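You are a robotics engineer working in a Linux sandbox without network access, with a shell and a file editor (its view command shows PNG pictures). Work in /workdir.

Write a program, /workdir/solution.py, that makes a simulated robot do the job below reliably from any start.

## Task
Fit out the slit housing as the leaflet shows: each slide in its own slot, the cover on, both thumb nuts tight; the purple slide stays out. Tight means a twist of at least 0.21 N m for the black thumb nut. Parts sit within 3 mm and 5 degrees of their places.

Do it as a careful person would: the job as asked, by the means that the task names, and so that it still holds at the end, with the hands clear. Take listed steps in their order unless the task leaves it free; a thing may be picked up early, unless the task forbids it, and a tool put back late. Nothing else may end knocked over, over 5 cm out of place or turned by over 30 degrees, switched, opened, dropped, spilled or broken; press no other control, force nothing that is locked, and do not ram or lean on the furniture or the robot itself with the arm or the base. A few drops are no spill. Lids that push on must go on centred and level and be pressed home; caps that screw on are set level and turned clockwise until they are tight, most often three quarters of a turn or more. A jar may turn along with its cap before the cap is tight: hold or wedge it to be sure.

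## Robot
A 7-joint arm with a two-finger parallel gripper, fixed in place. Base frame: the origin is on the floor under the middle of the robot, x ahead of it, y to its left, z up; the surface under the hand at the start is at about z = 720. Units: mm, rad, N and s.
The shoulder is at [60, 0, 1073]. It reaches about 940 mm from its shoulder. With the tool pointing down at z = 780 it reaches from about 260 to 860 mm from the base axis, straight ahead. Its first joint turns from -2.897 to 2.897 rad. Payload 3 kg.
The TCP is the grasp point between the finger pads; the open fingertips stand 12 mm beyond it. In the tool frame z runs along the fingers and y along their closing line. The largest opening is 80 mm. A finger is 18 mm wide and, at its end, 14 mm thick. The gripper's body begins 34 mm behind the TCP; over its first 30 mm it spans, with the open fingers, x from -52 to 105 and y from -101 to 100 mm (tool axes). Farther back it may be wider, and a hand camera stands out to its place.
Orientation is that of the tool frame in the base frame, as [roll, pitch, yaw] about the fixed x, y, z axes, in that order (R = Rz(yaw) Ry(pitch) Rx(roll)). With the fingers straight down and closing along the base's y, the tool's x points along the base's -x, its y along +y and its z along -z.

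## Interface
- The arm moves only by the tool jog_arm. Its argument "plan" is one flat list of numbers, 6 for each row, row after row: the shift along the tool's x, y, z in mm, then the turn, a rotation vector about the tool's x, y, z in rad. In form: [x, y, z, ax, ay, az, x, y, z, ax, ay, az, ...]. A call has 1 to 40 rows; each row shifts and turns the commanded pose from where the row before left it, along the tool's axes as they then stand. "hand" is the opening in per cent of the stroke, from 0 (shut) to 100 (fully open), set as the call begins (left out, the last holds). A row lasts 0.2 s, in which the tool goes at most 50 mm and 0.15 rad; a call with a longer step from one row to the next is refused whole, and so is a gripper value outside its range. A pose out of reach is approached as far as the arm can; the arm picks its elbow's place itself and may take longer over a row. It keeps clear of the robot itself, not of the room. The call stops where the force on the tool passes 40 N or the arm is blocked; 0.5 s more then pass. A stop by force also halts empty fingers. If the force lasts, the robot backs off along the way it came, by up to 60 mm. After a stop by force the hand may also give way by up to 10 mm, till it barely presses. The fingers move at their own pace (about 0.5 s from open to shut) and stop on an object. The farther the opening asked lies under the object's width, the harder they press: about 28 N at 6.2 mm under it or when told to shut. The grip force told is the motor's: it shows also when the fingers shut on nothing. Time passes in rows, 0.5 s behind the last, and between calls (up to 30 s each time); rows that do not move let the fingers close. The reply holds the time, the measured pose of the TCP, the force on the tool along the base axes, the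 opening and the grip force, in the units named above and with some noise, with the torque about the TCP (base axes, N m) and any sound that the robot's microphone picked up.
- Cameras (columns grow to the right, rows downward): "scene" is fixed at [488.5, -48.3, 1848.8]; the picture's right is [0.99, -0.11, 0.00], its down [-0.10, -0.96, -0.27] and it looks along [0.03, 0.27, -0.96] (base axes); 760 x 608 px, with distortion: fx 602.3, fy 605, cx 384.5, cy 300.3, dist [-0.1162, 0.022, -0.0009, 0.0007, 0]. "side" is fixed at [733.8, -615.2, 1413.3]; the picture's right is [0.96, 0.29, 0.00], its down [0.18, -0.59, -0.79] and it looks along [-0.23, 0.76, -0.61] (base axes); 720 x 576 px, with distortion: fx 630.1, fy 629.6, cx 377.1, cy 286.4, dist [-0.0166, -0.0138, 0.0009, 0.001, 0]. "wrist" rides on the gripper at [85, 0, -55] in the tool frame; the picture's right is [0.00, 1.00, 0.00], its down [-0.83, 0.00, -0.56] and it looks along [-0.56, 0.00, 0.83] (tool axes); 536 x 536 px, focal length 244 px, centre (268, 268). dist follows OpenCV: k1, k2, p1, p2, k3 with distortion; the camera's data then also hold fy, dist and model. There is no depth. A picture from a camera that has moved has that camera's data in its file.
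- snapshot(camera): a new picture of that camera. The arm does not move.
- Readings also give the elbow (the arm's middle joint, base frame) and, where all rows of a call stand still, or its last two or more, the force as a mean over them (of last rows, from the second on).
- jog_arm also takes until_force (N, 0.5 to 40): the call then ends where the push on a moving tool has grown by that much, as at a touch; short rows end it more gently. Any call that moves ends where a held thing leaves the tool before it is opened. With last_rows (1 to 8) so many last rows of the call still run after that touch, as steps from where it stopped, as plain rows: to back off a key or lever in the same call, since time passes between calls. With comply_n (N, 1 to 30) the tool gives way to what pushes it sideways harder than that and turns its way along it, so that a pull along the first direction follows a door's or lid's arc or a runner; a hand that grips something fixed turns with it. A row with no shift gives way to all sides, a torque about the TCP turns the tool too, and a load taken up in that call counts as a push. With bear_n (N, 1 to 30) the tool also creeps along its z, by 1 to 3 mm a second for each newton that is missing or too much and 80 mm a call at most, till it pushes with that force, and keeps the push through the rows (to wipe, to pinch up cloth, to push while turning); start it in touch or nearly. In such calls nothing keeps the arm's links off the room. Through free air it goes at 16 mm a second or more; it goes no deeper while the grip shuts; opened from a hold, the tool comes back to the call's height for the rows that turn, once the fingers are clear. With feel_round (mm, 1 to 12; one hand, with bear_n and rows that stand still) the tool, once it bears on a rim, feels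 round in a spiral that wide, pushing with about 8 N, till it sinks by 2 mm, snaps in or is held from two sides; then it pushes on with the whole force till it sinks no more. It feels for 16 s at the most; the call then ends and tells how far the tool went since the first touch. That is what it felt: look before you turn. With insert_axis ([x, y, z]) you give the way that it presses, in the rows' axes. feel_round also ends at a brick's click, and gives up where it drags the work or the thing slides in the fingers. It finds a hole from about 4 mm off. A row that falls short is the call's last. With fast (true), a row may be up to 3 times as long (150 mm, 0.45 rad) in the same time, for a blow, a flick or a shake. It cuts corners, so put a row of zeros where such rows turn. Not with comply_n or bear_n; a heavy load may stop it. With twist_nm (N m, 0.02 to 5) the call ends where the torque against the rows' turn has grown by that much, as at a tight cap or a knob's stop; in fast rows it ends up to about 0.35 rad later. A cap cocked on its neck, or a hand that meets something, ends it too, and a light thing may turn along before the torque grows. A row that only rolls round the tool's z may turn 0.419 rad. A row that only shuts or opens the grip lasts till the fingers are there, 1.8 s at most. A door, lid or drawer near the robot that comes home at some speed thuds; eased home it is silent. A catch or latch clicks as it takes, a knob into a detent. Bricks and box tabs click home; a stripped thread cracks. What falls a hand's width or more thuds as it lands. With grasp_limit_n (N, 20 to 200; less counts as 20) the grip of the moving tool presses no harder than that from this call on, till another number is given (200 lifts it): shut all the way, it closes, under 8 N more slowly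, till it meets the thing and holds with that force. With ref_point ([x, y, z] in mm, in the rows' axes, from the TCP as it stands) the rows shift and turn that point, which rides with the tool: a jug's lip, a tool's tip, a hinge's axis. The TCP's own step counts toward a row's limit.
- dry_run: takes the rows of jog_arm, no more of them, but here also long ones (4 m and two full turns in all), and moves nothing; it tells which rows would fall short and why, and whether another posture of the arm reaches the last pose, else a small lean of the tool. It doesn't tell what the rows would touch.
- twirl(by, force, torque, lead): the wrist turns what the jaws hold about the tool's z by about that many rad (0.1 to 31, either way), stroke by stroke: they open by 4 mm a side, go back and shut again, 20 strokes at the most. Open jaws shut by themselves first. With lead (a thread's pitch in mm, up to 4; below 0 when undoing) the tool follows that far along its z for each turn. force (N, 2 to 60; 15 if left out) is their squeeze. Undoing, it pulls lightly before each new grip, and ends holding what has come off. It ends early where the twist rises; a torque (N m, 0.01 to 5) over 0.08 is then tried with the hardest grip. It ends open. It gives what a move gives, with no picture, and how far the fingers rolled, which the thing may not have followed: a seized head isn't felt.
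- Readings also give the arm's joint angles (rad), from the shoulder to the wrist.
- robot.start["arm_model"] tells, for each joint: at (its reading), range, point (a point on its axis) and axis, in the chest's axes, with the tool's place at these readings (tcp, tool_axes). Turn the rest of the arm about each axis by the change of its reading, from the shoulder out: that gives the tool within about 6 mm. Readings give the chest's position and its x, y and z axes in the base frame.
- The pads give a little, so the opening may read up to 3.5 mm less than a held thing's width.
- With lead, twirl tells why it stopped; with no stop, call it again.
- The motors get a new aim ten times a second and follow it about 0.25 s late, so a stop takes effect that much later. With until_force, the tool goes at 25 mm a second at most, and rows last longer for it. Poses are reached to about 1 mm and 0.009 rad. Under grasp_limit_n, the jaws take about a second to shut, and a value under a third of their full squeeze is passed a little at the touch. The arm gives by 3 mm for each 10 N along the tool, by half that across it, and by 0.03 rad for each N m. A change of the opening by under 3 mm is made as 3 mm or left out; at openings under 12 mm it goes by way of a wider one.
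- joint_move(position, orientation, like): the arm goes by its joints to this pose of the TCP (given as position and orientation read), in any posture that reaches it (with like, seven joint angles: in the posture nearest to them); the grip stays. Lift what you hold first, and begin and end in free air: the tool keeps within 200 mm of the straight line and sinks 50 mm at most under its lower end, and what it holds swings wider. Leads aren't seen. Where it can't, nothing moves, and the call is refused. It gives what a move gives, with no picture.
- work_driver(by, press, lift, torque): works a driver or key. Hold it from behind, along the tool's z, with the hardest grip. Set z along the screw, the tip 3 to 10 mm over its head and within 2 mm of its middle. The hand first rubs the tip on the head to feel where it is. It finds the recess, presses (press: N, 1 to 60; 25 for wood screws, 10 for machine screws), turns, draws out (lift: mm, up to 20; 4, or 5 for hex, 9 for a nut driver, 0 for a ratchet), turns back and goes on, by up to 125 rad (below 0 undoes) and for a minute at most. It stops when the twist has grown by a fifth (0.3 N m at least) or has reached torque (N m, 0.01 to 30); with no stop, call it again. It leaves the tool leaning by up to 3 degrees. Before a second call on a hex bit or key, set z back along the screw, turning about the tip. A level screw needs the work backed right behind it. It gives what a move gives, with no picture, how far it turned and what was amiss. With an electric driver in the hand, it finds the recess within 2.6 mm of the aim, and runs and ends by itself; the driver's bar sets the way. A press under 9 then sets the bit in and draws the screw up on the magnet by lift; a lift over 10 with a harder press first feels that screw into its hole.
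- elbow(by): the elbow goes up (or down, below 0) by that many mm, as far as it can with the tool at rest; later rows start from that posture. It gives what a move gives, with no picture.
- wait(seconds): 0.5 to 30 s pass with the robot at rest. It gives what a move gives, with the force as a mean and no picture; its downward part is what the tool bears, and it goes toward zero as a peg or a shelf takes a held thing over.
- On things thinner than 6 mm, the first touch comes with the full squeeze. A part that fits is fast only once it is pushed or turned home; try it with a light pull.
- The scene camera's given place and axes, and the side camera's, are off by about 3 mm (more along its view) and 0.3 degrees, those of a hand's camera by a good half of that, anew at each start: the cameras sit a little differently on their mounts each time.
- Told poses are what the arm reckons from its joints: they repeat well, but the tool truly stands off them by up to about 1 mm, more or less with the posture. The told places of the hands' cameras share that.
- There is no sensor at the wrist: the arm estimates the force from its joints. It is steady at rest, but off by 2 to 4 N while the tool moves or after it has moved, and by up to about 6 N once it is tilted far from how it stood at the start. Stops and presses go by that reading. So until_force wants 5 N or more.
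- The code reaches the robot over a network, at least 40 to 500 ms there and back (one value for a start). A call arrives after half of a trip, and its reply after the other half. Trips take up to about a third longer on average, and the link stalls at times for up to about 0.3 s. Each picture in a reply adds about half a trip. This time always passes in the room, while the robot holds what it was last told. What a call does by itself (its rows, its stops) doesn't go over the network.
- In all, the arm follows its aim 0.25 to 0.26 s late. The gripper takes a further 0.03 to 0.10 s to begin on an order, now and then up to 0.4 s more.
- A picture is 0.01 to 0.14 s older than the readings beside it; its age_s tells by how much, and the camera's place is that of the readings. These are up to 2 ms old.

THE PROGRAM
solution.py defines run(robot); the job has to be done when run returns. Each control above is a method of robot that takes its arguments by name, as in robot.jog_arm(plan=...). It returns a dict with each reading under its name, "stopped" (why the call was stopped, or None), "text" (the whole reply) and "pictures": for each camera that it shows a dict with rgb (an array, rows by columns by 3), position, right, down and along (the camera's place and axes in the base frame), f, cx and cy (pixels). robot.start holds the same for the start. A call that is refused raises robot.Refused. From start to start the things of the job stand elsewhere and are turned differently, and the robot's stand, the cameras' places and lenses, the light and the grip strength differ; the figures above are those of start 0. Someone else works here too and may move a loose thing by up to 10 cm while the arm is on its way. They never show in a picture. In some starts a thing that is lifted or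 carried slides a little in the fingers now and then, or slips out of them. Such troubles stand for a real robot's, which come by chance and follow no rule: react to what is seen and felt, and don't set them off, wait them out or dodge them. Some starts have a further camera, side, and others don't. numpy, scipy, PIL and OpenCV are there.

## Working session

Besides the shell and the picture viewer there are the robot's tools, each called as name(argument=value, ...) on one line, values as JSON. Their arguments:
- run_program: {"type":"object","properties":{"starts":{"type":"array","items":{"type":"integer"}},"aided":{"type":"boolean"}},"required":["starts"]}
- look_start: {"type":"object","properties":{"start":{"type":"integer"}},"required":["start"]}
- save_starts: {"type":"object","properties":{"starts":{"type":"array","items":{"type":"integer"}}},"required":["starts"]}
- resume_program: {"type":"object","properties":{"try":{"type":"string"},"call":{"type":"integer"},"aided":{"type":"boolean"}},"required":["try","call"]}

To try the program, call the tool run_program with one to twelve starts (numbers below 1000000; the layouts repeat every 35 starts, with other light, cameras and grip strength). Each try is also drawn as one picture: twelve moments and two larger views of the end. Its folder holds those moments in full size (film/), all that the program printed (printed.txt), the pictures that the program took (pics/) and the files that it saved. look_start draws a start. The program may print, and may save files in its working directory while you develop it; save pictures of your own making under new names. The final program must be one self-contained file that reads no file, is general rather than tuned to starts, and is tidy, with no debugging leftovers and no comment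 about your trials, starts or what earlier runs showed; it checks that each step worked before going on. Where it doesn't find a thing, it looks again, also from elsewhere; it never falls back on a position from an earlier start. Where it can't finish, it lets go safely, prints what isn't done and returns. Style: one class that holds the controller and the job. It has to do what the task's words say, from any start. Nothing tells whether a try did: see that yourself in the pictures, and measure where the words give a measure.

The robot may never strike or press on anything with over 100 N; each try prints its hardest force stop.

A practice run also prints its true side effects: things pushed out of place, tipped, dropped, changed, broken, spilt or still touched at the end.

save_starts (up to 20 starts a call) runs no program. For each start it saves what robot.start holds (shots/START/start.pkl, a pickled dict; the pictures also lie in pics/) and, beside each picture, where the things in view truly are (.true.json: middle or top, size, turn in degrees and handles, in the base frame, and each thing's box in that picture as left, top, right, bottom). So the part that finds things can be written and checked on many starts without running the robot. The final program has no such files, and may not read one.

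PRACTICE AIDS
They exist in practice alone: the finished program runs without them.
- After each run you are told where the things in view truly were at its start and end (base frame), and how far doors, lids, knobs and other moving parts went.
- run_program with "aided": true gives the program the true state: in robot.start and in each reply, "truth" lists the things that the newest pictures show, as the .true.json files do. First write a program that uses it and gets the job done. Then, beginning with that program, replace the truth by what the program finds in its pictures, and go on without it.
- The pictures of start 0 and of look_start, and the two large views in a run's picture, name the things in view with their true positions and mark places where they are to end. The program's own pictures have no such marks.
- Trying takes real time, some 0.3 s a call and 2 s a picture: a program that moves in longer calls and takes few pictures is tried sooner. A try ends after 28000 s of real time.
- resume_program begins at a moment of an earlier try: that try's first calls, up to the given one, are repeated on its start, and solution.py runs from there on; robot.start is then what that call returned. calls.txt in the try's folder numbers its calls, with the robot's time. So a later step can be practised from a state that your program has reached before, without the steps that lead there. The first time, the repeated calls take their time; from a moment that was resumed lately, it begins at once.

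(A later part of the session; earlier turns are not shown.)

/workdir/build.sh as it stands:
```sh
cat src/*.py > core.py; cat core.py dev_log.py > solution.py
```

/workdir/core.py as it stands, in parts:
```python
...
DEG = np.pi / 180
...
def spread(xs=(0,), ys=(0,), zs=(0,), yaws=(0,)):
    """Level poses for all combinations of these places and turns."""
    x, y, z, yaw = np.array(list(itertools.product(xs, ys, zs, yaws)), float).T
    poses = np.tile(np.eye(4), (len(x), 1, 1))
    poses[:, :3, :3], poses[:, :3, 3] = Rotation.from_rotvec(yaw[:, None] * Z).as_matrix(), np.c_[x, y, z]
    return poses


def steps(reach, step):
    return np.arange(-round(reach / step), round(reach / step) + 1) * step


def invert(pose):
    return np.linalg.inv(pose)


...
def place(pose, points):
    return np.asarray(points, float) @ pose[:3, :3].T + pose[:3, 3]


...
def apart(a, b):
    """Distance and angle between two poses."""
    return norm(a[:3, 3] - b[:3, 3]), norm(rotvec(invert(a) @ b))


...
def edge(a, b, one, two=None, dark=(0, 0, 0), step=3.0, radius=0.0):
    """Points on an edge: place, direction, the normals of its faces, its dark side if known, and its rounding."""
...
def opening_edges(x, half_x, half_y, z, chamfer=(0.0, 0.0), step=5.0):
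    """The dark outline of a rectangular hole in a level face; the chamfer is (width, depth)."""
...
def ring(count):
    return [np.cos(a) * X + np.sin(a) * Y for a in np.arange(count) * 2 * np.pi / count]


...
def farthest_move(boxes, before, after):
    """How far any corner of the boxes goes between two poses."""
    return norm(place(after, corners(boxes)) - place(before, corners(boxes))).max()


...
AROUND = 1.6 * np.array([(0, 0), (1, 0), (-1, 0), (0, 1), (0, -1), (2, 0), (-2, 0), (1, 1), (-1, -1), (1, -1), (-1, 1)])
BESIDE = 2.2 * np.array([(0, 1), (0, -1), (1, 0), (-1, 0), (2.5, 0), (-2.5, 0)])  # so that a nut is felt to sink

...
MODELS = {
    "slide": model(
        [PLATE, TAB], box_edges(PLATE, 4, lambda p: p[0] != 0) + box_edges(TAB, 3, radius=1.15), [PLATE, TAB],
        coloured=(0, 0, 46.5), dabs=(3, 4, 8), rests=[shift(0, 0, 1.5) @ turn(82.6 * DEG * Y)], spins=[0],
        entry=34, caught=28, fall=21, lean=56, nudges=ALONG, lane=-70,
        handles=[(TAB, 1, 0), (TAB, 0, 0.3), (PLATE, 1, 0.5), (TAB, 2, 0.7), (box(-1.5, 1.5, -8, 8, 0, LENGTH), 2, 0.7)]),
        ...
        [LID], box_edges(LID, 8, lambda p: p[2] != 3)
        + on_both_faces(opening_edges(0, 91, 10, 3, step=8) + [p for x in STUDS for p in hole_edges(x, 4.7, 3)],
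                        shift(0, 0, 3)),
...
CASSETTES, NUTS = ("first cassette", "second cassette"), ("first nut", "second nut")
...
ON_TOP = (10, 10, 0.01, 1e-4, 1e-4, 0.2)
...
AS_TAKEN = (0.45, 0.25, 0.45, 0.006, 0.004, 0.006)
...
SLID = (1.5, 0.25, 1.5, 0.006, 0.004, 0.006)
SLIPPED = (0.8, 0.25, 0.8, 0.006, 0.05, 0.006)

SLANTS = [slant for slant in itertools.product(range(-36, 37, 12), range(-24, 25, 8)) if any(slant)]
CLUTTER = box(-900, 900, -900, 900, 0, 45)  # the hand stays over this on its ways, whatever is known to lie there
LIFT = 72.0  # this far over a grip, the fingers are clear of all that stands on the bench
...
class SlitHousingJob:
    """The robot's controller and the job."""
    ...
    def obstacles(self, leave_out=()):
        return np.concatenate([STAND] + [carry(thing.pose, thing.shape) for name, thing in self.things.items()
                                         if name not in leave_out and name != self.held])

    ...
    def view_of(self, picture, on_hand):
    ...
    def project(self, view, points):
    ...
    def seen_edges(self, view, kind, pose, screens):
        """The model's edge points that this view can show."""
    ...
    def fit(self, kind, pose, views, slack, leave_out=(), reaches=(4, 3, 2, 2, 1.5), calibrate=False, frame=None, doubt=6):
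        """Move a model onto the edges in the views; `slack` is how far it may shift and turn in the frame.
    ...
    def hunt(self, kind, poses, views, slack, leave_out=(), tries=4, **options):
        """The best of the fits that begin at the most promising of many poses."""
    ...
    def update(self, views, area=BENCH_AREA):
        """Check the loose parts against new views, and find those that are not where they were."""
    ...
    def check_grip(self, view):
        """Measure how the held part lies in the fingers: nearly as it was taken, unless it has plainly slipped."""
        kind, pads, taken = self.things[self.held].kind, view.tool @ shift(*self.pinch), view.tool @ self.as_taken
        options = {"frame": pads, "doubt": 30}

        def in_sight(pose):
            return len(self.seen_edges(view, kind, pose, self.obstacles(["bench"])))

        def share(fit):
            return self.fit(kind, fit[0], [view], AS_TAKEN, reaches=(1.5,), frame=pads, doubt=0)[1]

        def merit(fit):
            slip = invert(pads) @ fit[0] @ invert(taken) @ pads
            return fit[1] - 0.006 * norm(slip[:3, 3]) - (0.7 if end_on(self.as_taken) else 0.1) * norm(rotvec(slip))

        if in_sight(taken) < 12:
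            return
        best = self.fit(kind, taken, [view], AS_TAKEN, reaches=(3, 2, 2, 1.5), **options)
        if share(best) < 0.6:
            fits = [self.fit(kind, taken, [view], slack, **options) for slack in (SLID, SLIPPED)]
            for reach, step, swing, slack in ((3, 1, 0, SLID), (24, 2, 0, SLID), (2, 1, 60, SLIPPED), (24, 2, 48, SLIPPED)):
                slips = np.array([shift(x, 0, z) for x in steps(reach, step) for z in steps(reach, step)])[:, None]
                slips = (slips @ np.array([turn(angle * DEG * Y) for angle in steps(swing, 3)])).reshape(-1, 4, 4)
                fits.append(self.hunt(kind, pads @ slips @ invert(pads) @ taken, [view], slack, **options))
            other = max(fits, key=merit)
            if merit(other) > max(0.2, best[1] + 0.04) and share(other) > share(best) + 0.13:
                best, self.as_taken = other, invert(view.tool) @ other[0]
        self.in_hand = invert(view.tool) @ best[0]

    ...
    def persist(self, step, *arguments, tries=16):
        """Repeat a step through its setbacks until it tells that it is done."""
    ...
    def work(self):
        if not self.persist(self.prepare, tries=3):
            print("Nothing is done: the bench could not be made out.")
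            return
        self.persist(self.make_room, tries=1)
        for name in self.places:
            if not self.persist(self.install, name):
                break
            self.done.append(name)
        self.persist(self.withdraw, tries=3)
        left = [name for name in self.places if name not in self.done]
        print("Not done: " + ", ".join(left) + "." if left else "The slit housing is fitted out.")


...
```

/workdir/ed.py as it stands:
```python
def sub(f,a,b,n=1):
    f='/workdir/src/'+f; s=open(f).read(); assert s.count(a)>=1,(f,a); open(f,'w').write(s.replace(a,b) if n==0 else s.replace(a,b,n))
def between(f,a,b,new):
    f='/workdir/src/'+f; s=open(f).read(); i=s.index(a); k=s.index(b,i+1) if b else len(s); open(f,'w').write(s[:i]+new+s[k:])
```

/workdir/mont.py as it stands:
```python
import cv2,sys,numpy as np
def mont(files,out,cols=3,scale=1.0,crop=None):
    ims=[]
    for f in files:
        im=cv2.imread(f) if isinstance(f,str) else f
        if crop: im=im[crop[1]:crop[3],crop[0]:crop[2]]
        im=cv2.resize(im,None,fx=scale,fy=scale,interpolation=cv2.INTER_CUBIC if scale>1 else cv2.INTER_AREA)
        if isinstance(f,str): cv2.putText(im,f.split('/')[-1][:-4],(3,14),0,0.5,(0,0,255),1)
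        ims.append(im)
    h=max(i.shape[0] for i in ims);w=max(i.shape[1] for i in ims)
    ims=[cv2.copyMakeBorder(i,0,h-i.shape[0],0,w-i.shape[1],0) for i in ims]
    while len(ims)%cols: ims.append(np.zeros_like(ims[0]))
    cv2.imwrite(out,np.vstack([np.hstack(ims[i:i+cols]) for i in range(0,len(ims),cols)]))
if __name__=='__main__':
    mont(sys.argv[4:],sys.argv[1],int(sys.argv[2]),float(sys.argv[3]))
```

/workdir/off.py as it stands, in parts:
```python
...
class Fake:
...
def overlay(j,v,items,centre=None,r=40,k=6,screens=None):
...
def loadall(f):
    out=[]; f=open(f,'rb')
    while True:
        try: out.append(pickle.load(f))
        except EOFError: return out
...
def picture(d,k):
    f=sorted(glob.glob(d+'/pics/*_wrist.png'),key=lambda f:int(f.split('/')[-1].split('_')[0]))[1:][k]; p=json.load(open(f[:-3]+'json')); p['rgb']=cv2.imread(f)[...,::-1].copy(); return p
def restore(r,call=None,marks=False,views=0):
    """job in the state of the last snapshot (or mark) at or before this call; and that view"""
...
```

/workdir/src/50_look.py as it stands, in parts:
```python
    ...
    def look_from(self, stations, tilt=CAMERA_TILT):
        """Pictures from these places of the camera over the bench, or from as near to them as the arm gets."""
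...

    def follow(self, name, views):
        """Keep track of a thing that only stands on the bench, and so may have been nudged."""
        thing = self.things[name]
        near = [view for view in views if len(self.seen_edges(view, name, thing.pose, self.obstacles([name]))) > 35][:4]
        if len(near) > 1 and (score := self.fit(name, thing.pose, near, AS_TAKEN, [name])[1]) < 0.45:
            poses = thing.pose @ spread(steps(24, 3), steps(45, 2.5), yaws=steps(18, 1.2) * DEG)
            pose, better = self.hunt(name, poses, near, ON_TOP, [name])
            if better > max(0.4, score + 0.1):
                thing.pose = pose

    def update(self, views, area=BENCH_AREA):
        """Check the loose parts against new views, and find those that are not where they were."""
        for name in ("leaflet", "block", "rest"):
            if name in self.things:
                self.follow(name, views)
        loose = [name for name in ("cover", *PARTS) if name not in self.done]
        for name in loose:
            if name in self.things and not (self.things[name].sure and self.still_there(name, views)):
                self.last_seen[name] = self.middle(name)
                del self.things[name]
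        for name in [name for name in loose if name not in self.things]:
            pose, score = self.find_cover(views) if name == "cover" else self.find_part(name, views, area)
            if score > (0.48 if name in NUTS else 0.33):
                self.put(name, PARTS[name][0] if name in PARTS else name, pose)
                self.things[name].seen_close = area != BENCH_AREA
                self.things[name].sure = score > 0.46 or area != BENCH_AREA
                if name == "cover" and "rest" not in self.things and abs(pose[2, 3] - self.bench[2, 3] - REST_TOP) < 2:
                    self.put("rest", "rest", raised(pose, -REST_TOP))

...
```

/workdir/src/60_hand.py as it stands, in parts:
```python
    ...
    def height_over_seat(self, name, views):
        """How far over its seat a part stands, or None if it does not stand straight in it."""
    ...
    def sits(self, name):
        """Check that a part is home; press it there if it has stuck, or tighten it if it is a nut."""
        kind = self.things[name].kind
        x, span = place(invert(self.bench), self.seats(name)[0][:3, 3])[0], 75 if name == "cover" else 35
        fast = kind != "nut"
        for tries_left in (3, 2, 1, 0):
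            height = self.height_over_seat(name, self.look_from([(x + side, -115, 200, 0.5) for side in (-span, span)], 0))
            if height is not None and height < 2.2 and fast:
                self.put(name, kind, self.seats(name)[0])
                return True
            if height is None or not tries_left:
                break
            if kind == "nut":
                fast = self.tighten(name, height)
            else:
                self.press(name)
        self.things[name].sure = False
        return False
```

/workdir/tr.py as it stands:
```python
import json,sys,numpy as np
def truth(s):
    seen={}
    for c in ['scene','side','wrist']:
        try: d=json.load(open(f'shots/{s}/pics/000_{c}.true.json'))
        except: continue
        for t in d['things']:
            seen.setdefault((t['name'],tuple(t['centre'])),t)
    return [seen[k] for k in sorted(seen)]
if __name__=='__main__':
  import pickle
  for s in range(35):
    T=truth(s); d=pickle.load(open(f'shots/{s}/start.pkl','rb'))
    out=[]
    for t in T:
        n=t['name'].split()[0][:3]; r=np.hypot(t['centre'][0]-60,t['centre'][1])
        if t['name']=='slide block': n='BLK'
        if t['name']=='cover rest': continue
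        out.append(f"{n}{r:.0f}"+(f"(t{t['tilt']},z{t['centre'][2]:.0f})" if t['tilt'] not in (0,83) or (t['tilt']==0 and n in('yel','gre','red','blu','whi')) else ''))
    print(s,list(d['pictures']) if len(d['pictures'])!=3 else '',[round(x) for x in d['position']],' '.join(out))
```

View /workdir/v/a.png

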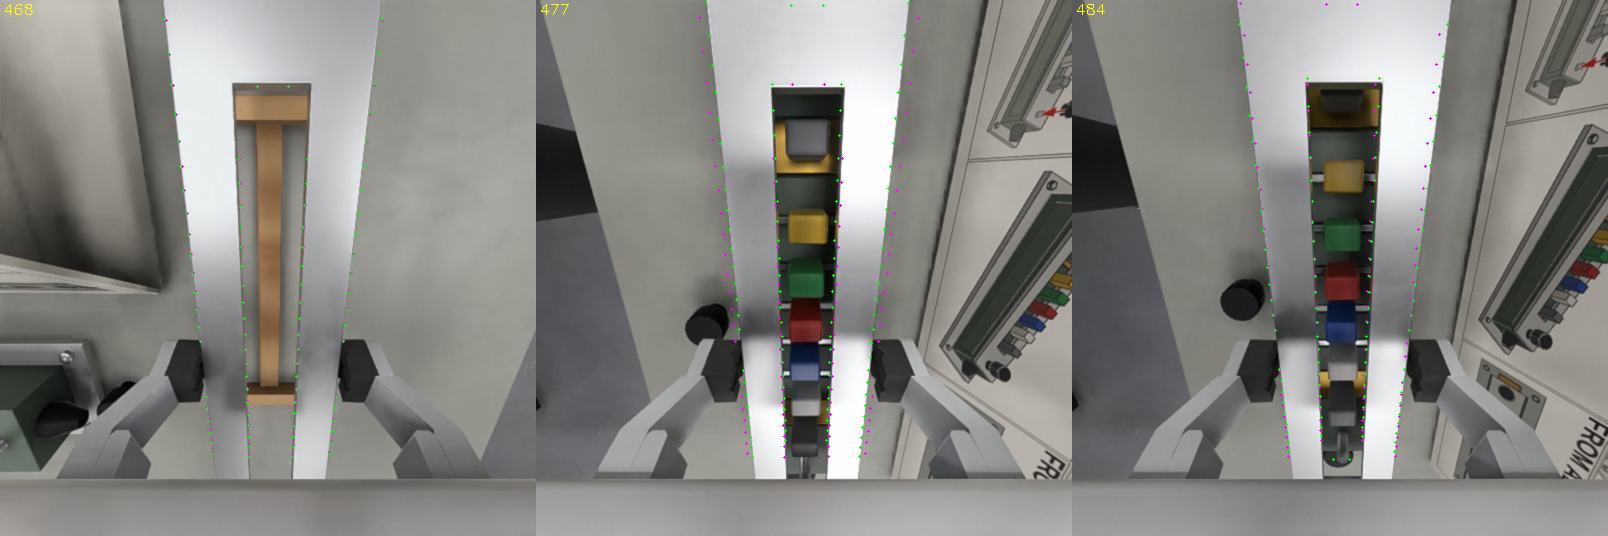

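```bash
cd /workdir && sed -n '/^def edge/,$p' src/00_head.py; sed -n '235,262p' src/30_vision.py; cat ed.py
```

```text
def edge(a, b, one, two=None, dark=(0, 0, 0), step=3.0, radius=0.0):
    """Points on an edge: place, direction, the normals of its faces, its dark side if known, and its rounding."""
    a, b = np.array(a, float), np.array(b, float)
    count = max(2, round(norm(b - a) / step))
    along = (b - a) / norm(b - a)
    ends = max(0.08, radius / norm(b - a))
    return [[a + (b - a) * (ends + (1 - 2 * ends) * (i + 0.5) / count), along, one, one if two is None else two, dark,
             [radius] * 3] for i in range(count)]


def box_edges(solid, step=3.0, keep=lambda point: True, radius=0.0):
    axes, half, points = solid[:3, :3].T, solid[3, :3], []
    for i, s, t in itertools.product(range(3), (-1, 1), (-1, 1)):
        j, k = (i + 1) % 3, (i + 2) % 3
        middle = solid[:3, 3] + s * half[j] * axes[j] + t * half[k] * axes[k]
        if keep(middle):
            points += edge(middle - half[i] * axes[i], middle + half[i] * axes[i], s * axes[j], t * axes[k],
                           step=step, radius=radius)
    return points


def opening_edges(x, half_x, half_y, z, chamfer=(0.0, 0.0), step=5.0):
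    """The dark outline of a rectangular hole in a level face; the chamfer is (width, depth)."""
    points = []
    for out, half, along, length in ((X, half_x, Y, half_y), (-X, half_x, Y, half_y),
                                     (Y, half_y, X, half_x), (-Y, half_y, X, half_x)):
        low = x * X + half * out + (z - chamfer[1]) * Z
        slope = chamfer[0] * Z - chamfer[1] * out if chamfer[0] else Z
        points += edge(low - length * along, low + length * along, slope, dark=-out, step=step)
        if chamfer[0]:
            rim = low + chamfer[0] * out + chamfer[1] * Z
            points += edge(rim - length * along, rim + length * along, -slope, dark=-out, step=step)
    return points


def ring(count):
    return [np.cos(a) * X + np.sin(a) * Y for a in np.arange(count) * 2 * np.pi / count]


def hole_edges(x, radius, z):
    return [[x * X + radius * out + z * Z, np.cross(Z, out), Z, Z, -out, 0 * Z] for out in ring(12)]


def on_both_faces(points, middle):
    """The edges of a top face and their like on the underside, for a plate whose middle has this pose."""
    return [[place(middle, point * flip), *np.array(rest[:-1]) * flip @ middle[:3, :3].T, rest[-1]]
            for flip in np.array([(1, 1, 1), (1, 1, -1)]) for point, *rest in points]


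def drum_edges(radius, z0, z1, ends):
    """The edges that can outline a dark upright cylinder."""
    points = []
    for out in ring(24):
        side = np.cross(Z, out)
        points += edge(radius * out + z0 * Z, radius * out + z1 * Z, out + 0.13 * side, out - 0.13 * side, -out)
        points += [[radius * out + z * Z, side, up * Z, out, -out - up * Z, 0 * Z]
                   for z, up in ((z0, -1), (z1, 1))[:ends]]
    return points


def drum(radius, z0, z1, x=0.0):
    return [box(-radius, radius, -0.42 * radius, 0.42 * radius, z0, z1, flat(x, 0, 0, a * DEG)) for a in range(0, 180, 45)]


def corners(boxes):
    signs = np.array(list(itertools.product((-1, 1), repeat=3)))
    return np.concatenate([place(solid, signs * solid[3, :3]) for solid in boxes])


def farthest_move(boxes, before, after):
    """How far any corner of the boxes goes between two poses."""
    return norm(place(after, corners(boxes)) - place(before, corners(boxes))).max()


def grain_of(rgb):
    """The edges of a picture, with their directions as doubled angles."""
    level = 0.35 + 0.65 * rgb.mean(2, keepdims=True)
    slopes = [cv2.Sobel(rgb, -1, *order, scale=0.125) / level for order in ((1, 0), (0, 1))]
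    dx, dy = [2 * slope - slope.mean(2, keepdims=True) for slope in slopes]
    power = (dx * dx + dy * dy).mean(2, keepdims=True)
    grain = np.dstack([(dx * dx - dy * dy).mean(2), 2 * (dx * dy).mean(2)]) / (power + 0.04 ** 2)
    return cv2.GaussianBlur(grain, (0, 0), 0.7)


def likeness(rgb, colour):
    """From 0 to 1, how much these colours, with the bench as 1, 1, 1, are like the named one."""
    *shares, spread_, dim, bright = COLOURS[colour]
    level = rgb.max(-1)
    off = norm(rgb / (rgb.sum(-1, keepdims=True) + 1e-6) - np.float32(shares)) / spread_
    return np.exp(-off ** 4) * np.clip((level - dim) / 0.2 + 1, 0, 1) * np.clip((bright - level) / 0.12 + 1, 0, 1)


def altered(record, **changes):
    return SimpleNamespace(**{**vars(record), **changes})


def model(shape, edges=(), screens=(), **more):
    """Boxes to keep clear of, edges to look for, and the boxes that can hide these edges."""
    return SimpleNamespace(shape=shape, edges=np.array(edges, float), screens=list(screens), **{"outline": False, **more})


        points = self.grid(BENCH_AREA, 3, [foot + heights.max()])[0]
        others = [other for other in self.things if other not in ("housing", "leaflet") or foot >= TOP]
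        field, count = 0, 0.5
        for view in views:
            pixels, eye = self.project(view, points), self.eye(view)[:3, 3]
            good = self.inside(view, pixels)
            good[good] = ~hidden(eye, 2 * points[good] - eye, np.concatenate([view.hand, self.obstacles(others)]))
            good = cv2.erode(good.astype(np.float32), np.ones((3, 3)))[..., None]
            field = field + good * grain_of(self.sample(cv2.GaussianBlur(view.rgb, (0, 0), 0.9), pixels))
            count = count + good
        field, found = field / count, []
        for yaw in np.arange(0, 180, 1.5) * DEG:
            (u, v), (dx, dy) = np.moveaxis(edges[:, :2] @ turn(yaw * Z)[:2, :3].T, 0, -1)
            kernel = np.zeros((101, 101, 2), np.float32)
            np.add.at(kernel, (np.rint(v / 3).astype(int) + 50, np.rint(u / 3).astype(int) + 50),
                      np.c_[dy * dy - dx * dx, -2 * dx * dy])
            _, score, _, (column, row) = cv2.minMaxLoc(sum(
                cv2.filter2D(field[..., i], -1, kernel[..., i], borderType=cv2.BORDER_CONSTANT) for i in (0, 1)))
            found.append((score, flat(*points[row, column, :2], self.bench[2, 3] + foot, yaw_of(self.bench) + yaw)))
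        fits = []
        for _, pose in sorted(found, key=lambda item: -item[0])[:4]:
            near = self.showing(views, place(pose, 40 * Z), [name], 4) or views
            fits.append(self.hunt(name, pose @ spread(steps(36, 2), steps(4, 2), yaws=steps(1.4, 0.7) * DEG),
                                  near, ON_TOP, [name], 3))
        return max(fits, key=lambda fit: fit[1])

    def possible(self, name, poses):
        """Whether a thing could have these poses without passing through the fixed things."""
def sub(f,a,b,n=1):
    f='/workdir/src/'+f; s=open(f).read(); assert s.count(a)>=1,(f,a); open(f,'w').write(s.replace(a,b) if n==0 else s.replace(a,b,n))
def between(f,a,b,new):
    f='/workdir/src/'+f; s=open(f).read(); i=s.index(a); k=s.index(b,i+1) if b else len(s); open(f,'w').write(s[:i]+new+s[k:])
```

```bash
cd /workdir && export OMP_NUM_THREADS=1 OPENBLAS_NUM_THREADS=1 && cp core.py core_057.py && cat > e.py <<'E'
from ed import *
between('00_head.py','def opening_edges','def ring(','''def opening_edges(x, half_x, half_y, z, chamfer=(0.0, 0.0), step=5.0, end_step=None):
    """The dark outline of a rectangular hole in a level face; the chamfer is (width, depth)."""
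    points = []
    for side, (out, half, along, length, pitch) in itertools.product(
            (1, -1), ((X, half_x, Y, half_y, end_step or step), (Y, half_y, X, half_x, step))):
        out = side * out
        low = x * X + half * out + (z - chamfer[1]) * Z
        slope = chamfer[0] * Z - chamfer[1] * out if chamfer[0] else Z
        points += edge(low - length * along, low + length * along, slope, dark=-out, step=pitch)
        if chamfer[0]:
            rim = low + chamfer[0] * out + chamfer[1] * Z
            points += edge(rim - length * along, rim + length * along, -slope, dark=-out, step=pitch)
    return points


''')
# keep the order of the points as it was
sub('00_head.py','''    for side, (out, half, along, length, pitch) in itertools.product(
            (1, -1), ((X, half_x, Y, half_y, end_step or step), (Y, half_y, X, half_x, step))):
        out = side * out
''','''    walls = (X, half_x, Y, half_y, end_step or step), (Y, half_y, X, half_x, step)
    for (axis, half, along, length, pitch), side in itertools.product(walls, (1, -1)):
        out = side * axis
''')
sub('10_models.py','''opening_edges(0, 91, 10, 3, step=8) + [p''','''opening_edges(0, 91, 10, 3, step=8, end_step=2.5) + [p''')
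sub('10_models.py','''BESIDE = 2.2 * np.array([(0, 1), (0, -1), (1, 0), (-1, 0), (2.5, 0), (-2.5, 0)])  # so that a nut is felt to sink''',
 '''BESIDE = 2.2 * np.array([(0, 0), (0, 1), (0, -1), (1, 0), (-1, 0), (2.5, 0), (-2.5, 0)])''')
sub('60_hand.py','''            for reach, step, swing, slack in ((3, 1, 0, SLID), (24, 2, 0, SLID), (2, 1, 60, SLIPPED), (24, 2, 48, SLIPPED)):''',
'''            for reach, step, swing, slack in SLIPS:''')
sub('10_models.py','''
SLANTS = [''','''
# Searches for a part that has moved in the fingers: how far, in which steps, by how many degrees, and the fit's slack.
SLIPS = (3, 1, 0, SLID), (9, 1, 0, SLID), (24, 2, 0, SLID), (2, 1, 60, SLIPPED), (24, 2, 48, SLIPPED)

SLANTS = [''')
E
python3 e.py; sh build.sh; cat > t42.py <<'E'
from off import *
import core_057 as old, sys
for d in sorted(glob.glob(sys.argv[1])):
    r=d[5:]; S=loadall(d+'/states.pkl'); out=[]; n=0
    j=SlitHousingJob(Fake(int(r.split('start')[1])%35))
    for k,s in enumerate(S):
        if not s['state']['held']: continue
        j.__dict__.update(s['state']); v=j.view_of(picture(d,k),True)
        o=object.__new__(old.SlitHousingJob); o.__dict__.update(j.__dict__); a=j.as_taken
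        o.check_grip(v); j.check_grip(v); n+=1
        if farthest_move(MODELS[j.things[j.held].kind].shape,o.in_hand,j.in_hand)>0.8:
            f=lambda P:(np.round((P-a)[:3,3],1).tolist(),round(apart(P,a)[1]/DEG,1))
            out.append(f"  {s['call']} {j.held} {s['tag'][:6]} old {f(o.in_hand)} new {f(j.in_hand)}")
    print(r,n,len(out)); print('\n'.join(out[:4])) if out else 0
E
(python3 t42.py 'runs/057_*' > /tmp/o1 2>&1 &  python3 t42.py 'runs/041_*' > /tmp/o2 2>&1; wait); cat /tmp/o1 /tmp/o2
```

```text
057_start57 36 0
057_start66 52 10
  468 cover pick/p old ([0.1, -0.1, -0.4], np.float64(0.1)) new ([1.1, -0.1, -0.1], np.float64(0.8))
  477 cover insert old ([18.0, -0.2, 12.0], np.float64(0.2)) new ([0.1, -0.2, 7.1], np.float64(0.3))
  484 cover insert old ([0.7, 0.3, -1.0], np.float64(2.3)) new ([1.1, 0.2, -1.4], np.float64(1.8))
  492 cover insert old ([2.6, -0.1, -0.3], np.float64(2.4)) new ([0.1, -0.2, -1.0], np.float64(2.1))
057_start69 36 1
  193 green lay_do old ([2.7, -0.6, 6.7], np.float64(0.8)) new ([3.7, -0.6, 5.7], np.float64(0.8))
057_start70 34 0
057_start71 37 0
057_start72 36 0
057_start73 37 0
057_start74 46 1
  734 cover pick/p old ([-2.4, 0.2, 3.1], np.float64(0.5)) new ([0.0, 0.1, 4.6], np.float64(0.2))
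057_start75 39 0
057_start76 26 1
  326 cover pick/p old ([-0.2, -0.1, 0.1], np.float64(0.2)) new ([0.9, -0.3, 1.5], np.float64(0.2))
057_start77 33 1
  353 cover pick/p old ([-0.0, -0.3, 0.0], np.float64(0.2)) new ([0.7, -0.2, 0.0], np.float64(0.2))
057_start78 40 0
041_start47 36 0
041_start57 36 0
041_start58 35 0
041_start59 42 1
  518 first nut pick/p old ([-0.3, -0.3, -0.2], np.float64(0.1)) new ([-2.2, -0.6, 1.0], np.float64(0.1))
041_start60 37 0
041_start61 36 0
041_start62 36 0
041_start63 37 0
041_start64 38 1
  194 green insert old ([0.1, -0.1, 0.0], np.float64(0.0)) new ([4.4, -0.1, -3.5], np.float64(0.1))
041_start65 38 0
041_start67 36 0
041_start68 40 0
```

```bash
cd /workdir && export OMP_NUM_THREADS=1 OPENBLAS_NUM_THREADS=1 && cat > e.py <<'E'
from ed import *
sub('10_models.py','(9, 1, 0, SLID), ','')
E
python3 e.py; sh build.sh; sed -i "s/if not s\['state'\]\['held'\]: continue/if s['state']['held']!='cover': continue/; s/round(apart(P,a)\[1\]\/DEG,1)/round(float(apart(P,a)[1]\/DEG),1)/" t42.py
(python3 t42.py 'runs/0[35]7_*' > /tmp/o1 2>&1 &  python3 t42.py 'runs/04[01]_*' > /tmp/o2 2>&1; wait); cat /tmp/o1 /tmp/o2 | grep -v " 0$"
```

```text
037_start39 3 2
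  474 cover pick/p old ([-0.2, -0.1, 0.6], 0.2) new ([0.7, -0.0, 0.7], 0.2)
  479 cover insert old ([-0.2, 0.2, 0.7], 0.1) new ([0.7, 0.2, 0.9], 0.2)
057_start66 17 10
  468 cover pick/p old ([0.1, -0.1, -0.4], 0.1) new ([1.1, -0.1, -0.1], 0.8)
  477 cover insert old ([18.0, -0.2, 12.0], 0.2) new ([0.1, -0.2, 7.1], 0.3)
  484 cover insert old ([0.7, 0.3, -1.0], 2.3) new ([1.1, 0.2, -1.4], 1.8)
  492 cover insert old ([2.6, -0.1, -0.3], 2.4) new ([0.1, -0.2, -1.0], 2.1)
057_start74 4 1
  734 cover pick/p old ([-2.4, 0.2, 3.1], 0.5) new ([0.0, 0.1, 4.6], 0.2)
057_start76 3 1
  326 cover pick/p old ([-0.2, -0.1, 0.1], 0.2) new ([0.9, -0.3, 1.5], 0.2)
057_start77 3 1
  353 cover pick/p old ([-0.0, -0.3, 0.0], 0.2) new ([0.7, -0.2, 0.0], 0.2)
040_start55 5 1
  528 cover insert old ([0.0, -0.5, -0.1], 0.4) new ([-2.0, -0.3, 1.1], 4.1)
040_start56 5 1
  465 cover insert old ([0.2, 0.2, 0.2], 0.1) new ([0.8, 0.2, 0.4], 0.5)
```

```bash
cd /workdir && export OMP_NUM_THREADS=1 && sed -n '/PICK cove/,/SITS cove/p' runs/040_start55/dev.txt | cut -c1-100; sed -n '/PICK cove/,/SITS cove/p' runs/037_start39/dev.txt | cut -c1-100;  cat > t41.py <<'E'
from off import *
ims=[]
for r,c in (('040_start55',528),('037_start39',479),('057_start76',326)):
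    j,v=restore(r,c); im=overlay(j,v,[],None,k=2); cv2.putText(im,str(v.call),(303,14),0,.5,(0,255,255))
    a=j.as_taken.copy(); j.check_grip(v)
    for P,col in ((a,(255,0,255)),(j.in_hand,(0,255,0))):
        e=j.seen_edges(v,'cover',v.tool@P,np.zeros((0,4,4)))
        for u in j.project(v,place(v.tool@P,e[:,0])): cv2.circle(im,(int(2*u[0]+1),int(2*u[1]+1)),1,col,-1)
    ims.append(im[:620,290:790])
mont(ims,'v/a.png',3)
E
python3 t41.py
```

```text
[501] PICK cove (349.2,91.8,24.7) w54 o68 lean40 cost2.0 slant0
[507]  confirm cove 0.69/0.69 moved 1.1 [0.8 0.6 0. ]
[516]   grip 0.46/0.58 (0.1,0.2,-0.2|0.0,-0.0,-0.1) 
[516] INSERT cove lean40 cam+0.6 h8 cost0.3
[521]   grip 0.68/0.87 (-0.1,-0.8,0.4|0.3,0.0,-0.2) 
[526]   stop feel insert r 14: touch 796.3 0.16
[526]   caught False (0.3,0.2,15.9|-0.2,-0.1,0.2)
[528]   grip 0.46/0.68 (-0.0,0.3,-0.2|0.0,-0.0,0.0) 
[533]   stop feel insert r 12: touch 797.5 0.03
[533]   caught False (-1.7,-0.3,17.3|-0.0,-0.1,-0.2)
[535]   grip 0.62/0.79 (0.1,-0.1,0.2|-0.2,-0.0,0.2) 
[541]   caught True (0.4,-0.3,7.8|-0.1,-0.2,-0.1)
[542]   grip 0.47/0.60 (-0.0,-0.1,-0.0|-0.1,0.1,-0.0) 
[542]   caught True (0.3,-0.3,7.9|-0.2,-0.3,-0.1)
[551]   housing 0.44/0.44 (0.4,0.2,0.0|-0.0,-0.0,0.1)
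[551]  SITS cove 0.47/0.51 1.5
[457] PICK cove (337.8,99.7,24.0) w54 o68 lean15 cost0.9 slant0
[465]  confirm cove 0.81/0.81 moved 1.5 [0.3 1.2 0. ]
[474]   grip 0.45/0.61 (-0.1,-0.0,0.6|0.1,-0.2,-0.0) 
[474] INSERT cove lean15 cam+0.3 h0 cost0.1
[479]   grip 0.59/0.81 (-0.1,0.2,0.2|-0.0,0.1,-0.1) 
[484]   stop feel insert r 26: touch 783.1 0.13
[484]   caught True (0.3,-0.8,3.5|0.1,-0.2,-0.0)
[485]   grip 0.58/0.80 (0.1,-0.1,-0.4|-0.0,-0.0,0.0) 
[485]   caught True (0.3,-0.7,3.9|0.1,-0.2,-0.1)
[495]   housing 0.72/0.72 (-0.0,-0.1,-0.0|0.0,0.0,-0.1)
[495]  SITS cove 0.75/0.75 -0.8
```

View /workdir/v/a.png

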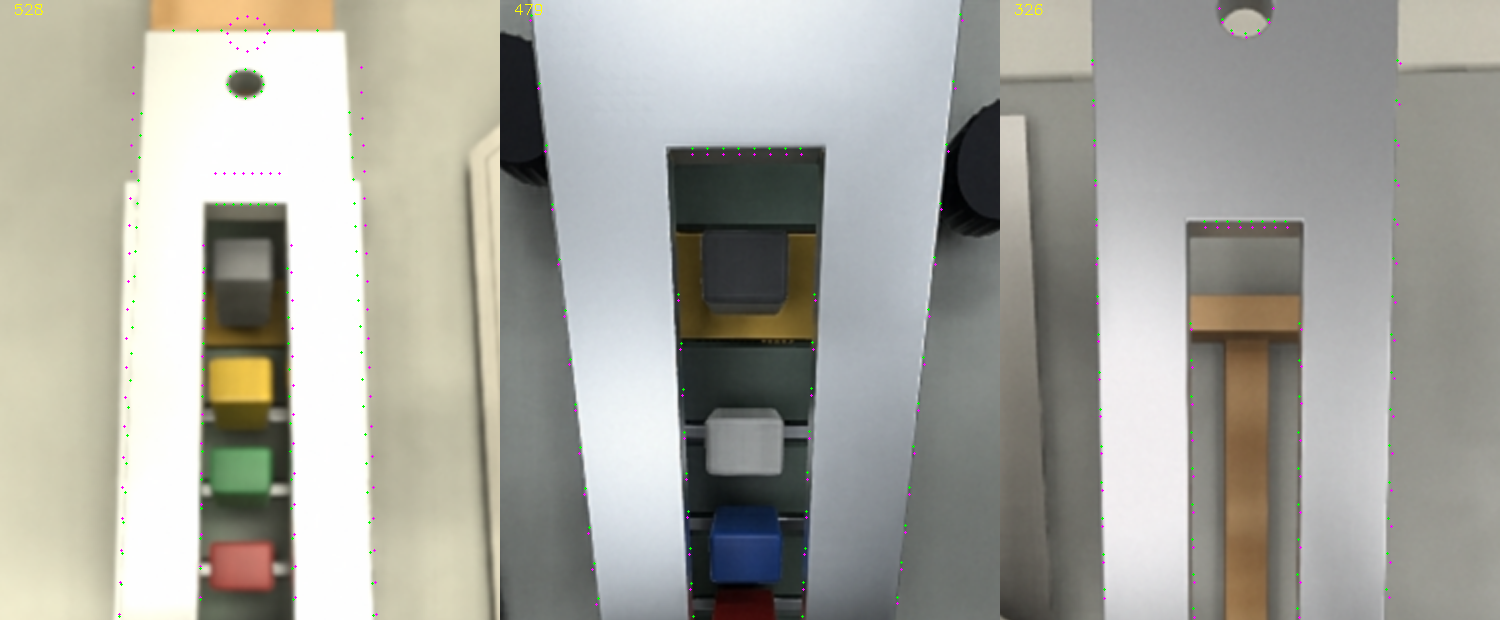

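```bash
cd /workdir && export OMP_NUM_THREADS=1 OPENBLAS_NUM_THREADS=1 && cat > e.py <<'E'
from ed import *
between('50_look.py','    def follow(self','    def update(','''    def follow(self, views):
        """Keep track of the things that only stand on the bench, and so may have been nudged or moved."""
        for name in [name for name in ("leaflet", "block", "rest") if name in self.things]:
            thing = self.things[name]
            near = [view for view in views if len(self.seen_edges(view, name, thing.pose, self.obstacles([name]))) > 35][:4]
            if len(near) > 1 and (score := self.fit(name, thing.pose, near, AS_TAKEN, [name])[1]) < 0.45:
                moves = np.concatenate([spread(steps(24, 3), steps(45, 2.5), yaws=steps(18, 1.2) * DEG),
                                        spread(steps(102, 3), steps(100, 2.5), yaws=steps(2.4, 1.2) * DEG)])
                pose, better = self.hunt(name, thing.pose @ moves, near, ON_TOP, [name])
                if better > max(0.4, score + 0.1):
                    thing.pose = pose

''')
sub('50_look.py','''        for name in ("leaflet", "block", "rest"):
            if name in self.things:
                self.follow(name, views)
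''','''        self.follow(views)
''')
sub('60_hand.py','''            height = self.height_over_seat(name, self.look_from([(x + side, -115, 200, 0.5) for side in (-span, span)], 0))
''','''            views = self.look_from([(x + side, -115, 200, 0.5) for side in (-span, span)], 0)
            self.follow(views)
            height = self.height_over_seat(name, views)
''')
E
python3 e.py; sh build.sh; cat > t43.py <<'E'
from off import *
import sys,time
for d in sorted(glob.glob(sys.argv[1])):
    r=d[5:]; S=loadall(d+'/states.pkl'); out=[]; n=0; T=time.time()
    j=SlitHousingJob(Fake(int(r.split('start')[1])%35)); k=0
    while k<len(S)-1:
        m=2 if 'look_from/sits' in S[k]['tag'] else 3 if 'look_round' in S[k]['tag'] else 0
        if m and all(s['tag']==S[k]['tag'] for s in S[k:k+m]):
            V=[]
            for i in range(k,k+m): j.__dict__.update(S[i]['state']); V.append(j.view_of(picture(d,i),True))
            was={n:t.pose for n,t in j.things.items()}; j.follow(V); n+=1
            out+=[f"{S[k]['call']} {n} {np.round((invert(was[n])@t.pose)[:2,3])} {apart(was[n],t.pose)[1]/DEG:.0f}" for n,t in j.things.items() if apart(was[n],t.pose)[0]>4]
            k+=m
        else: k+=1
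    print(r,n,f'{time.time()-T:.0f}s','; '.join(out))
E
(python3 t43.py 'runs/0[35]7_*' > /tmp/o1 2>&1 &  python3 t43.py 'runs/04[01]_*' > /tmp/o2 2>&1; wait); cat /tmp/o1 /tmp/o2 | awk 'NF>3 || $3+0>8' | cut -c1-420
```

```text
037_start42 18 7s 71 block [ 3. 27.] 13; 188 block [ 3. 26.] 13; 246 block [ 3. 26.] 13; 271 block [ 4. 27.] 13; 342 block [ 3. 27.] 13; 367 block [ 3. 27.] 13; 577 block [ 3. 27.] 13; 631 block [ 3. 27.] 13
057_start69 14 6s 245 leaflet [59. 14.] 1; 290 leaflet [67. 14.] 1; 332 leaflet [59. 14.] 1; 391 leaflet [59. 14.] 1; 402 leaflet [58. 15.] 1; 598 rest [  1. -45.] 19; 661 rest [  1. -45.] 19
057_start78 12 6s 287 leaflet [ 3. 17.] 3; 346 leaflet [ 3. 17.] 3; 409 leaflet [ 2. 17.] 2; 445 leaflet [ 3. 17.] 3; 493 leaflet [ 3. 16.] 3; 554 leaflet [ 2. 16.] 2; 588 leaflet [ 3. 17.] 2; 653 leaflet [ 3. 17.] 2
```

```bash
cd /workdir && cat > e.py <<'E'
from ed import *
sub('70_job.py','''            if not self.persist(self.install, name):
                break
            self.done.append(name)
''','''            if self.persist(self.install, name):
                self.done.append(name)
            elif name not in NUTS:  # the later steps rest on this one
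                break
''')
E
python3 e.py; sh build.sh; sed -n '1,/^def edge/p' src/00_head.py; sed -n '260,400p' src/30_vision.py; awk 'length>130' core.py | wc -l; awk 'length>120' core.py | wc -l; python3 -m pyflakes core.py 2>&1 | head
```

```text
"""Fit out the slit housing as its leaflet shows.

The hand's camera surveys the bench, and models of the things are fitted to the
edges in its pictures.  Grips and paths are planned against these models.  Units
are mm, rad and N; a pose is a 4 x 4 matrix in the robot's base frame.
"""
import itertools
from collections import Counter
from types import SimpleNamespace

import cv2
import numpy as np
from scipy.spatial import KDTree
from scipy.spatial.transform import Rotation

X, Y, Z = np.eye(3)
DEG = np.pi / 180
BATCH = 3000  # points worked on at a time, to spare memory


def shift(x=0.0, y=0.0, z=0.0):
    pose = np.eye(4)
    pose[:3, 3] = x, y, z
    return pose


def turn(vector):
    pose = np.eye(4)
    pose[:3, :3] = cv2.Rodrigues(np.asarray(vector, float))[0]
    return pose


def flat(x, y, z, yaw):
    return shift(x, y, z) @ turn(yaw * Z)


def spread(xs=(0,), ys=(0,), zs=(0,), yaws=(0,)):
    """Level poses for all combinations of these places and turns."""
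    x, y, z, yaw = np.array(list(itertools.product(xs, ys, zs, yaws)), float).T
    poses = np.tile(np.eye(4), (len(x), 1, 1))
    poses[:, :3, :3], poses[:, :3, 3] = Rotation.from_rotvec(yaw[:, None] * Z).as_matrix(), np.c_[x, y, z]
    return poses


def steps(reach, step):
    return np.arange(-round(reach / step), round(reach / step) + 1) * step


def invert(pose):
    return np.linalg.inv(pose)


def raised(pose, height):
    return shift(0, 0, height) @ pose


def place(pose, points):
    return np.asarray(points, float) @ pose[:3, :3].T + pose[:3, 3]


def yaw_of(pose):
    return np.arctan2(pose[1, 0], pose[0, 0])


def lean_of(tool):
    """The angle between the fingers and straight down."""
    return np.arccos(np.clip(-tool[2, 2], -1, 1))


def end_on(in_hand):
    """Whether the hand's camera looks along a held part's z, so that its end hides the rest."""
    return abs(in_hand[:3, 2] @ CAMERA) > 0.96 * norm(CAMERA)


def rotvec(matrix):
    return Rotation.from_matrix(np.array(matrix[..., :3, :3])).as_rotvec()


def norm(vectors):
    return np.linalg.norm(vectors, axis=-1)


def apart(a, b):
    """Distance and angle between two poses."""
    return norm(a[:3, 3] - b[:3, 3]), norm(rotvec(invert(a) @ b))


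def blend(a, b, share):
    pose = a @ turn(share * rotvec(invert(a) @ b))
    pose[:3, 3] = a[:3, 3] + share * (b[:3, 3] - a[:3, 3])
    return pose


def box(x0, x1, y0, y1, z0, z1, pose=np.eye(4)):
    """A box is the pose of its middle, with its half sizes in the last row."""
    solid = pose @ shift((x0 + x1) / 2, (y0 + y1) / 2, (z0 + z1) / 2)
    solid[3, :3] = abs(x1 - x0) / 2, abs(y1 - y0) / 2, abs(z1 - z0) / 2
    return solid


def carry(pose, boxes):
    """The boxes as they stand when their frame has this pose (or these poses)."""
    boxes = np.array(boxes, float).reshape(-1, 4, 4)
    bare = boxes.copy()
    bare[:, 3, :3] = 0
    moved = np.asarray(pose)[..., None, :, :] @ bare
    moved[..., 3, :3] = boxes[:, 3, :3]
    return moved


def point_gaps(points, boxes):
    """Distance from each point to each box."""
    if len(points) > BATCH:
        return np.concatenate([point_gaps(half, boxes) for half in np.array_split(points, 2)])
    local = np.einsum("...kj,kji->...ki", points[..., None, :] - boxes[:, :3, 3], boxes[:, :3, :3])
    return norm(np.maximum(abs(local) - boxes[:, 3, :3], 0))


def box_gaps(movers, fixed, offsets=((0, 0, 0),), far=25.0):
    """Least gap, up to `far`, between the fixed boxes and each set of movers (n, m, 4, 4) at each offset."""
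    offsets = np.array(offsets, float)
    gaps = np.full((len(movers), len(offsets)), far)
    reach = norm(movers[..., 3, :3])[..., None] + norm(offsets - offsets.mean(0)).max() + far
    n, m, k = np.nonzero(point_gaps(movers[..., :3, 3] + offsets.mean(0), fixed) < reach)
    a, b = movers[n, m], fixed[k]
    own, other = a[:, :3, :3].transpose(0, 2, 1), b[:, :3, :3].transpose(0, 2, 1)
    axes = np.concatenate([own, other, np.cross(own[:, :, None], other[:, None]).reshape(-1, 9, 3)], 1)
    length = norm(axes)[..., None]
    axes = axes / np.maximum(length, 1e-3)
    radius = abs(axes @ a[:, :3, :3]) @ a[:, 3, :3, None] + abs(axes @ b[:, :3, :3]) @ b[:, 3, :3, None]
    gap = abs(axes @ (b[:, :3, 3:] - a[:, :3, 3:] - offsets.T)) - np.where(length > 1e-3, radius, np.inf)
    np.minimum.at(gaps, n, gap.max(1))
    return gaps


def hidden(eye, points, boxes):
    """Whether a box lies between the eye and each point."""
    if not len(boxes) or not len(points):
        return np.zeros(len(points), bool)
    if len(points) > BATCH:
        return np.concatenate([hidden(eye, half, boxes) for half in np.array_split(points, 2)])
    start = np.einsum("kj,kji->ki", eye - boxes[:, :3, 3], boxes[:, :3, :3])
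    ray = np.einsum("nj,kji->nki", points - eye, boxes[:, :3, :3])
    ray[abs(ray) < 1e-9] = 1e-9
    half = boxes[:, 3, :3] - 0.15
    one, two = (-half - start) / ray, (half - start) / ray
    enter, leave = np.minimum(one, two).max(-1), np.maximum(one, two).min(-1)
    return ((enter < leave) & (enter < 1) & (enter > 0)).any(1)


def edge(a, b, one, two=None, dark=(0, 0, 0), step=3.0, radius=0.0):

    def possible(self, name, poses):
        """Whether a thing could have these poses without passing through the fixed things."""
        fixed = [carry(thing.pose, thing.shape[:2]) for other, thing in self.things.items()
                 if other in ("bench", "housing", "block", "leaflet")]
        return box_gaps(carry(poses, MODELS[name].shape), np.concatenate(fixed))[:, 0] > -4

    def find_tilted(self, name, pose, views):
        """Fit a long thing at any tilt near this pose, by ever finer random tries on ever sharper pictures."""
        views = self.showing(views, place(pose, 30 * Z), [name], 4) or views
        random, poses = np.random.default_rng(0), pose[None]
        for blur, scale in ((3, 1), (3, 0.7), (3, 0.5), (3, 0.3), (2, 0.2), (2, 0.12), (1, 0.08), (1, 0.05)):
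            soft = [altered(view, grain=cv2.GaussianBlur(view.grain, (0, 0), blur)) for view in views]
            jumps, moves = scale * random.normal(0, (25, 14, 18, 0.6, 0.12, 0.05), (2000, 6)), spread(range(2000))
            moves[:, :3, :3], moves[:, :3, 3] = Rotation.from_euler("xyz", jumps[:, 3:]).as_matrix(), jumps[:, :3]
            poses = np.concatenate([poses, random.choice(poses, len(moves)) @ moves])
            poses = poses[np.argsort(-self.rate(name, poses, soft) * self.possible(name, poses))[:30]]
        pose = self.fit(name, poses[0], views, FREE, [name])[0]
        return self.hunt(name, pose @ spread(steps(60, 1.5)), views, FREE, [name], 6)

    def colour_spots(self, name, views, area):
        """Free places at which the views agree on a part's colour, the clearest first."""
        points = self.grid(area, 4, (7, 13, 20, 28, 37, 47, 58, 70, 82)).reshape(-1, 3)
        likes = []
        for view in views:
            pixels = self.project(view, points)
            likes.append(self.sample(likeness(view.rgb, PARTS[name][1]), pixels) * self.inside(view, pixels))
        likes = np.array(likes)
        keep = likes.sum(0) > 0.45 * min(3, len(views))
        solids = self.obstacles([name, "bench", "unknown"])
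        keep[keep] = point_gaps(points[keep], solids).min(1, initial=9) > 2.5
        points, likes = points[keep], likes[:, keep]
        seen = np.zeros(likes.shape, bool)
        for i, view in enumerate(views):
            eye = self.eye(view)[:3, 3]
            seen[i] = self.inside(view, self.project(view, points)) & ~hidden(eye, points, np.concatenate([view.hand, solids]))
            if name == "white":  # shiny things behind the place can look as white
                likes[i] *= 1 - 0.45 * hidden(eye, 2 * points - eye, solids)
        merit = (likes * seen).sum(0) / (seen.sum(0) + 0.6)
        points, merit = points[merit > 0.3], merit[merit > 0.3]
        tree = KDTree(points)
        mass = np.array([(merit[tree.query_ball_point(point, 12)] ** 3).sum() for point in points])
        spots = []
        while len(spots) < (24 if name == "white" else 4) and mass.max(initial=0) > 0.8:
            best = mass.argmax()
            group = tree.query_ball_point(points[best], 16)
            spots.append(np.average(points[group], 0, merit[group] ** 3))
            mass[tree.query_ball_point(points[best], 26)] = 0
        return spots

    def colour_share(self, name, pose, views):
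        """How much of the part's coloured piece has its colour in the views."""
        if name not in PARTS:
            return 1.0
        kind, colour = PARTS[name]
        dabs = np.array(list(itertools.product((-1, 1), (-1, 1), (-1, 0, 1)))) * MODELS[kind].dabs
        points = place(pose, MODELS[kind].coloured + dabs)
        return np.mean([likeness(self.sample(view.rgb, self.project(view, points)), colour) for view in views])

    def over_bench(self, kind, poses):
        """Whether a part with these poses would not be sunk into the bench."""
        return (poses[..., 2, :3] @ corners(MODELS[kind].shape).T).min(-1) + poses[..., 2, 3] > self.bench[2, 3] - 5

    def part_at(self, name, spot, views, any_pose):
        """The pose of a part whose colour shows at this spot, and how sure it is."""
        kind = PARTS[name][0]
        part, views = MODELS[kind], self.showing(views, spot + 4 * Z, [name], 5)
        if not views:
            return None, 0.0
        fits = []
        for rest in part.rests:
            middle = place(rest, part.coloured)
            yaws = [0] if part.outline and abs(rest[2, 2]) > 0.9 else np.arange(0, 360, 10) * DEG
            if abs(self.bench[2, 3] + middle[2] - spot[2]) < 18:
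                offsets = steps(max(part.dabs), 2.5)
                poses = spread(spot[0] + offsets, spot[1] + offsets, [self.bench[2, 3]], yaws)
                fits.append(self.hunt(kind, poses @ shift(*-middle[:2]) @ rest, views, ON_TOP, [name]))
        pose, score = max(fits, key=lambda fit: fit[1], default=(None, 0.0))
        if score > 0.4:
            loose, better = self.fit(kind, pose, views, FREE, [name])
            if (better > score + (0.03 if kind == "slide" else 0.15) and farthest_move(part.shape, pose, loose) > 2
                    and self.over_bench(kind, loose)):
                pose, score = loose, better
        if any_pose and (score < 0.55 or part.outline):
            tilts, spins = (range(0, 181, 15), [0]) if part.outline else (range(0, 121, 15), range(-90, 90, 22))
            turns = np.array([turn(a * DEG * Z) @ turn(b * DEG * Y) @ turn(c * DEG * Z)
                              for a, b, c in itertools.product(range(0, 360, 15), tilts, spins)
                              if b > 30 or abs(c) < 10 or a % 45 == 0]) @ shift(*-np.array(part.coloured))
            poses = (spread(*(spot[:, None] + np.outer((3, 3, 5), (-1, 0, 1))))[:, None] @ turns).reshape(-1, 4, 4)
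            if (over := self.over_bench(kind, poses)).any():
                loose, better = self.hunt(kind, poses[over], views, FREE, [name], 10)
                loose, better = self.fit(kind, loose, views, FREE, [name])
                if better > score + (0.12 if kind == "cassette" else 0.05) and self.over_bench(kind, loose):
                    pose, score = loose, better
        if part.outline and pose is not None and pose[2, 2] > 0.94 and abs(pose[2, 3] - self.bench[2, 3]) < 5:
            pose = self.fit(kind, flat(*place(pose, 15 * Z)[:2], self.bench[2, 3], 0), views, ON_TOP, [name])[0]
        return pose, 0.0 if pose is None else score * min(1, 0.3 + self.colour_share(name, pose, views))

    def find_part(self, name, views, area=BENCH_AREA):
        twins = [self.middle(other) for other in self.things if other != name and PARTS.get(other) == PARTS[name]]
        fits = [(None, 0.0)]
        for rank, spot in enumerate(self.colour_spots(name, views, area)):
            pose, score = self.part_at(name, spot, views, rank < 3 or spot[2] > self.bench[2, 3] + 30)
            if score and all(norm(place(pose, MODELS[PARTS[name][0]].coloured) - twin) > 18 for twin in twins):
                fits.append((pose, score))
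            if max(score for _, score in fits) > 0.55 and (name != "white" or rank > 1):
                break
        return max(fits, key=lambda fit: fit[1])
1
27
python3.13: No module named pyflakes
```

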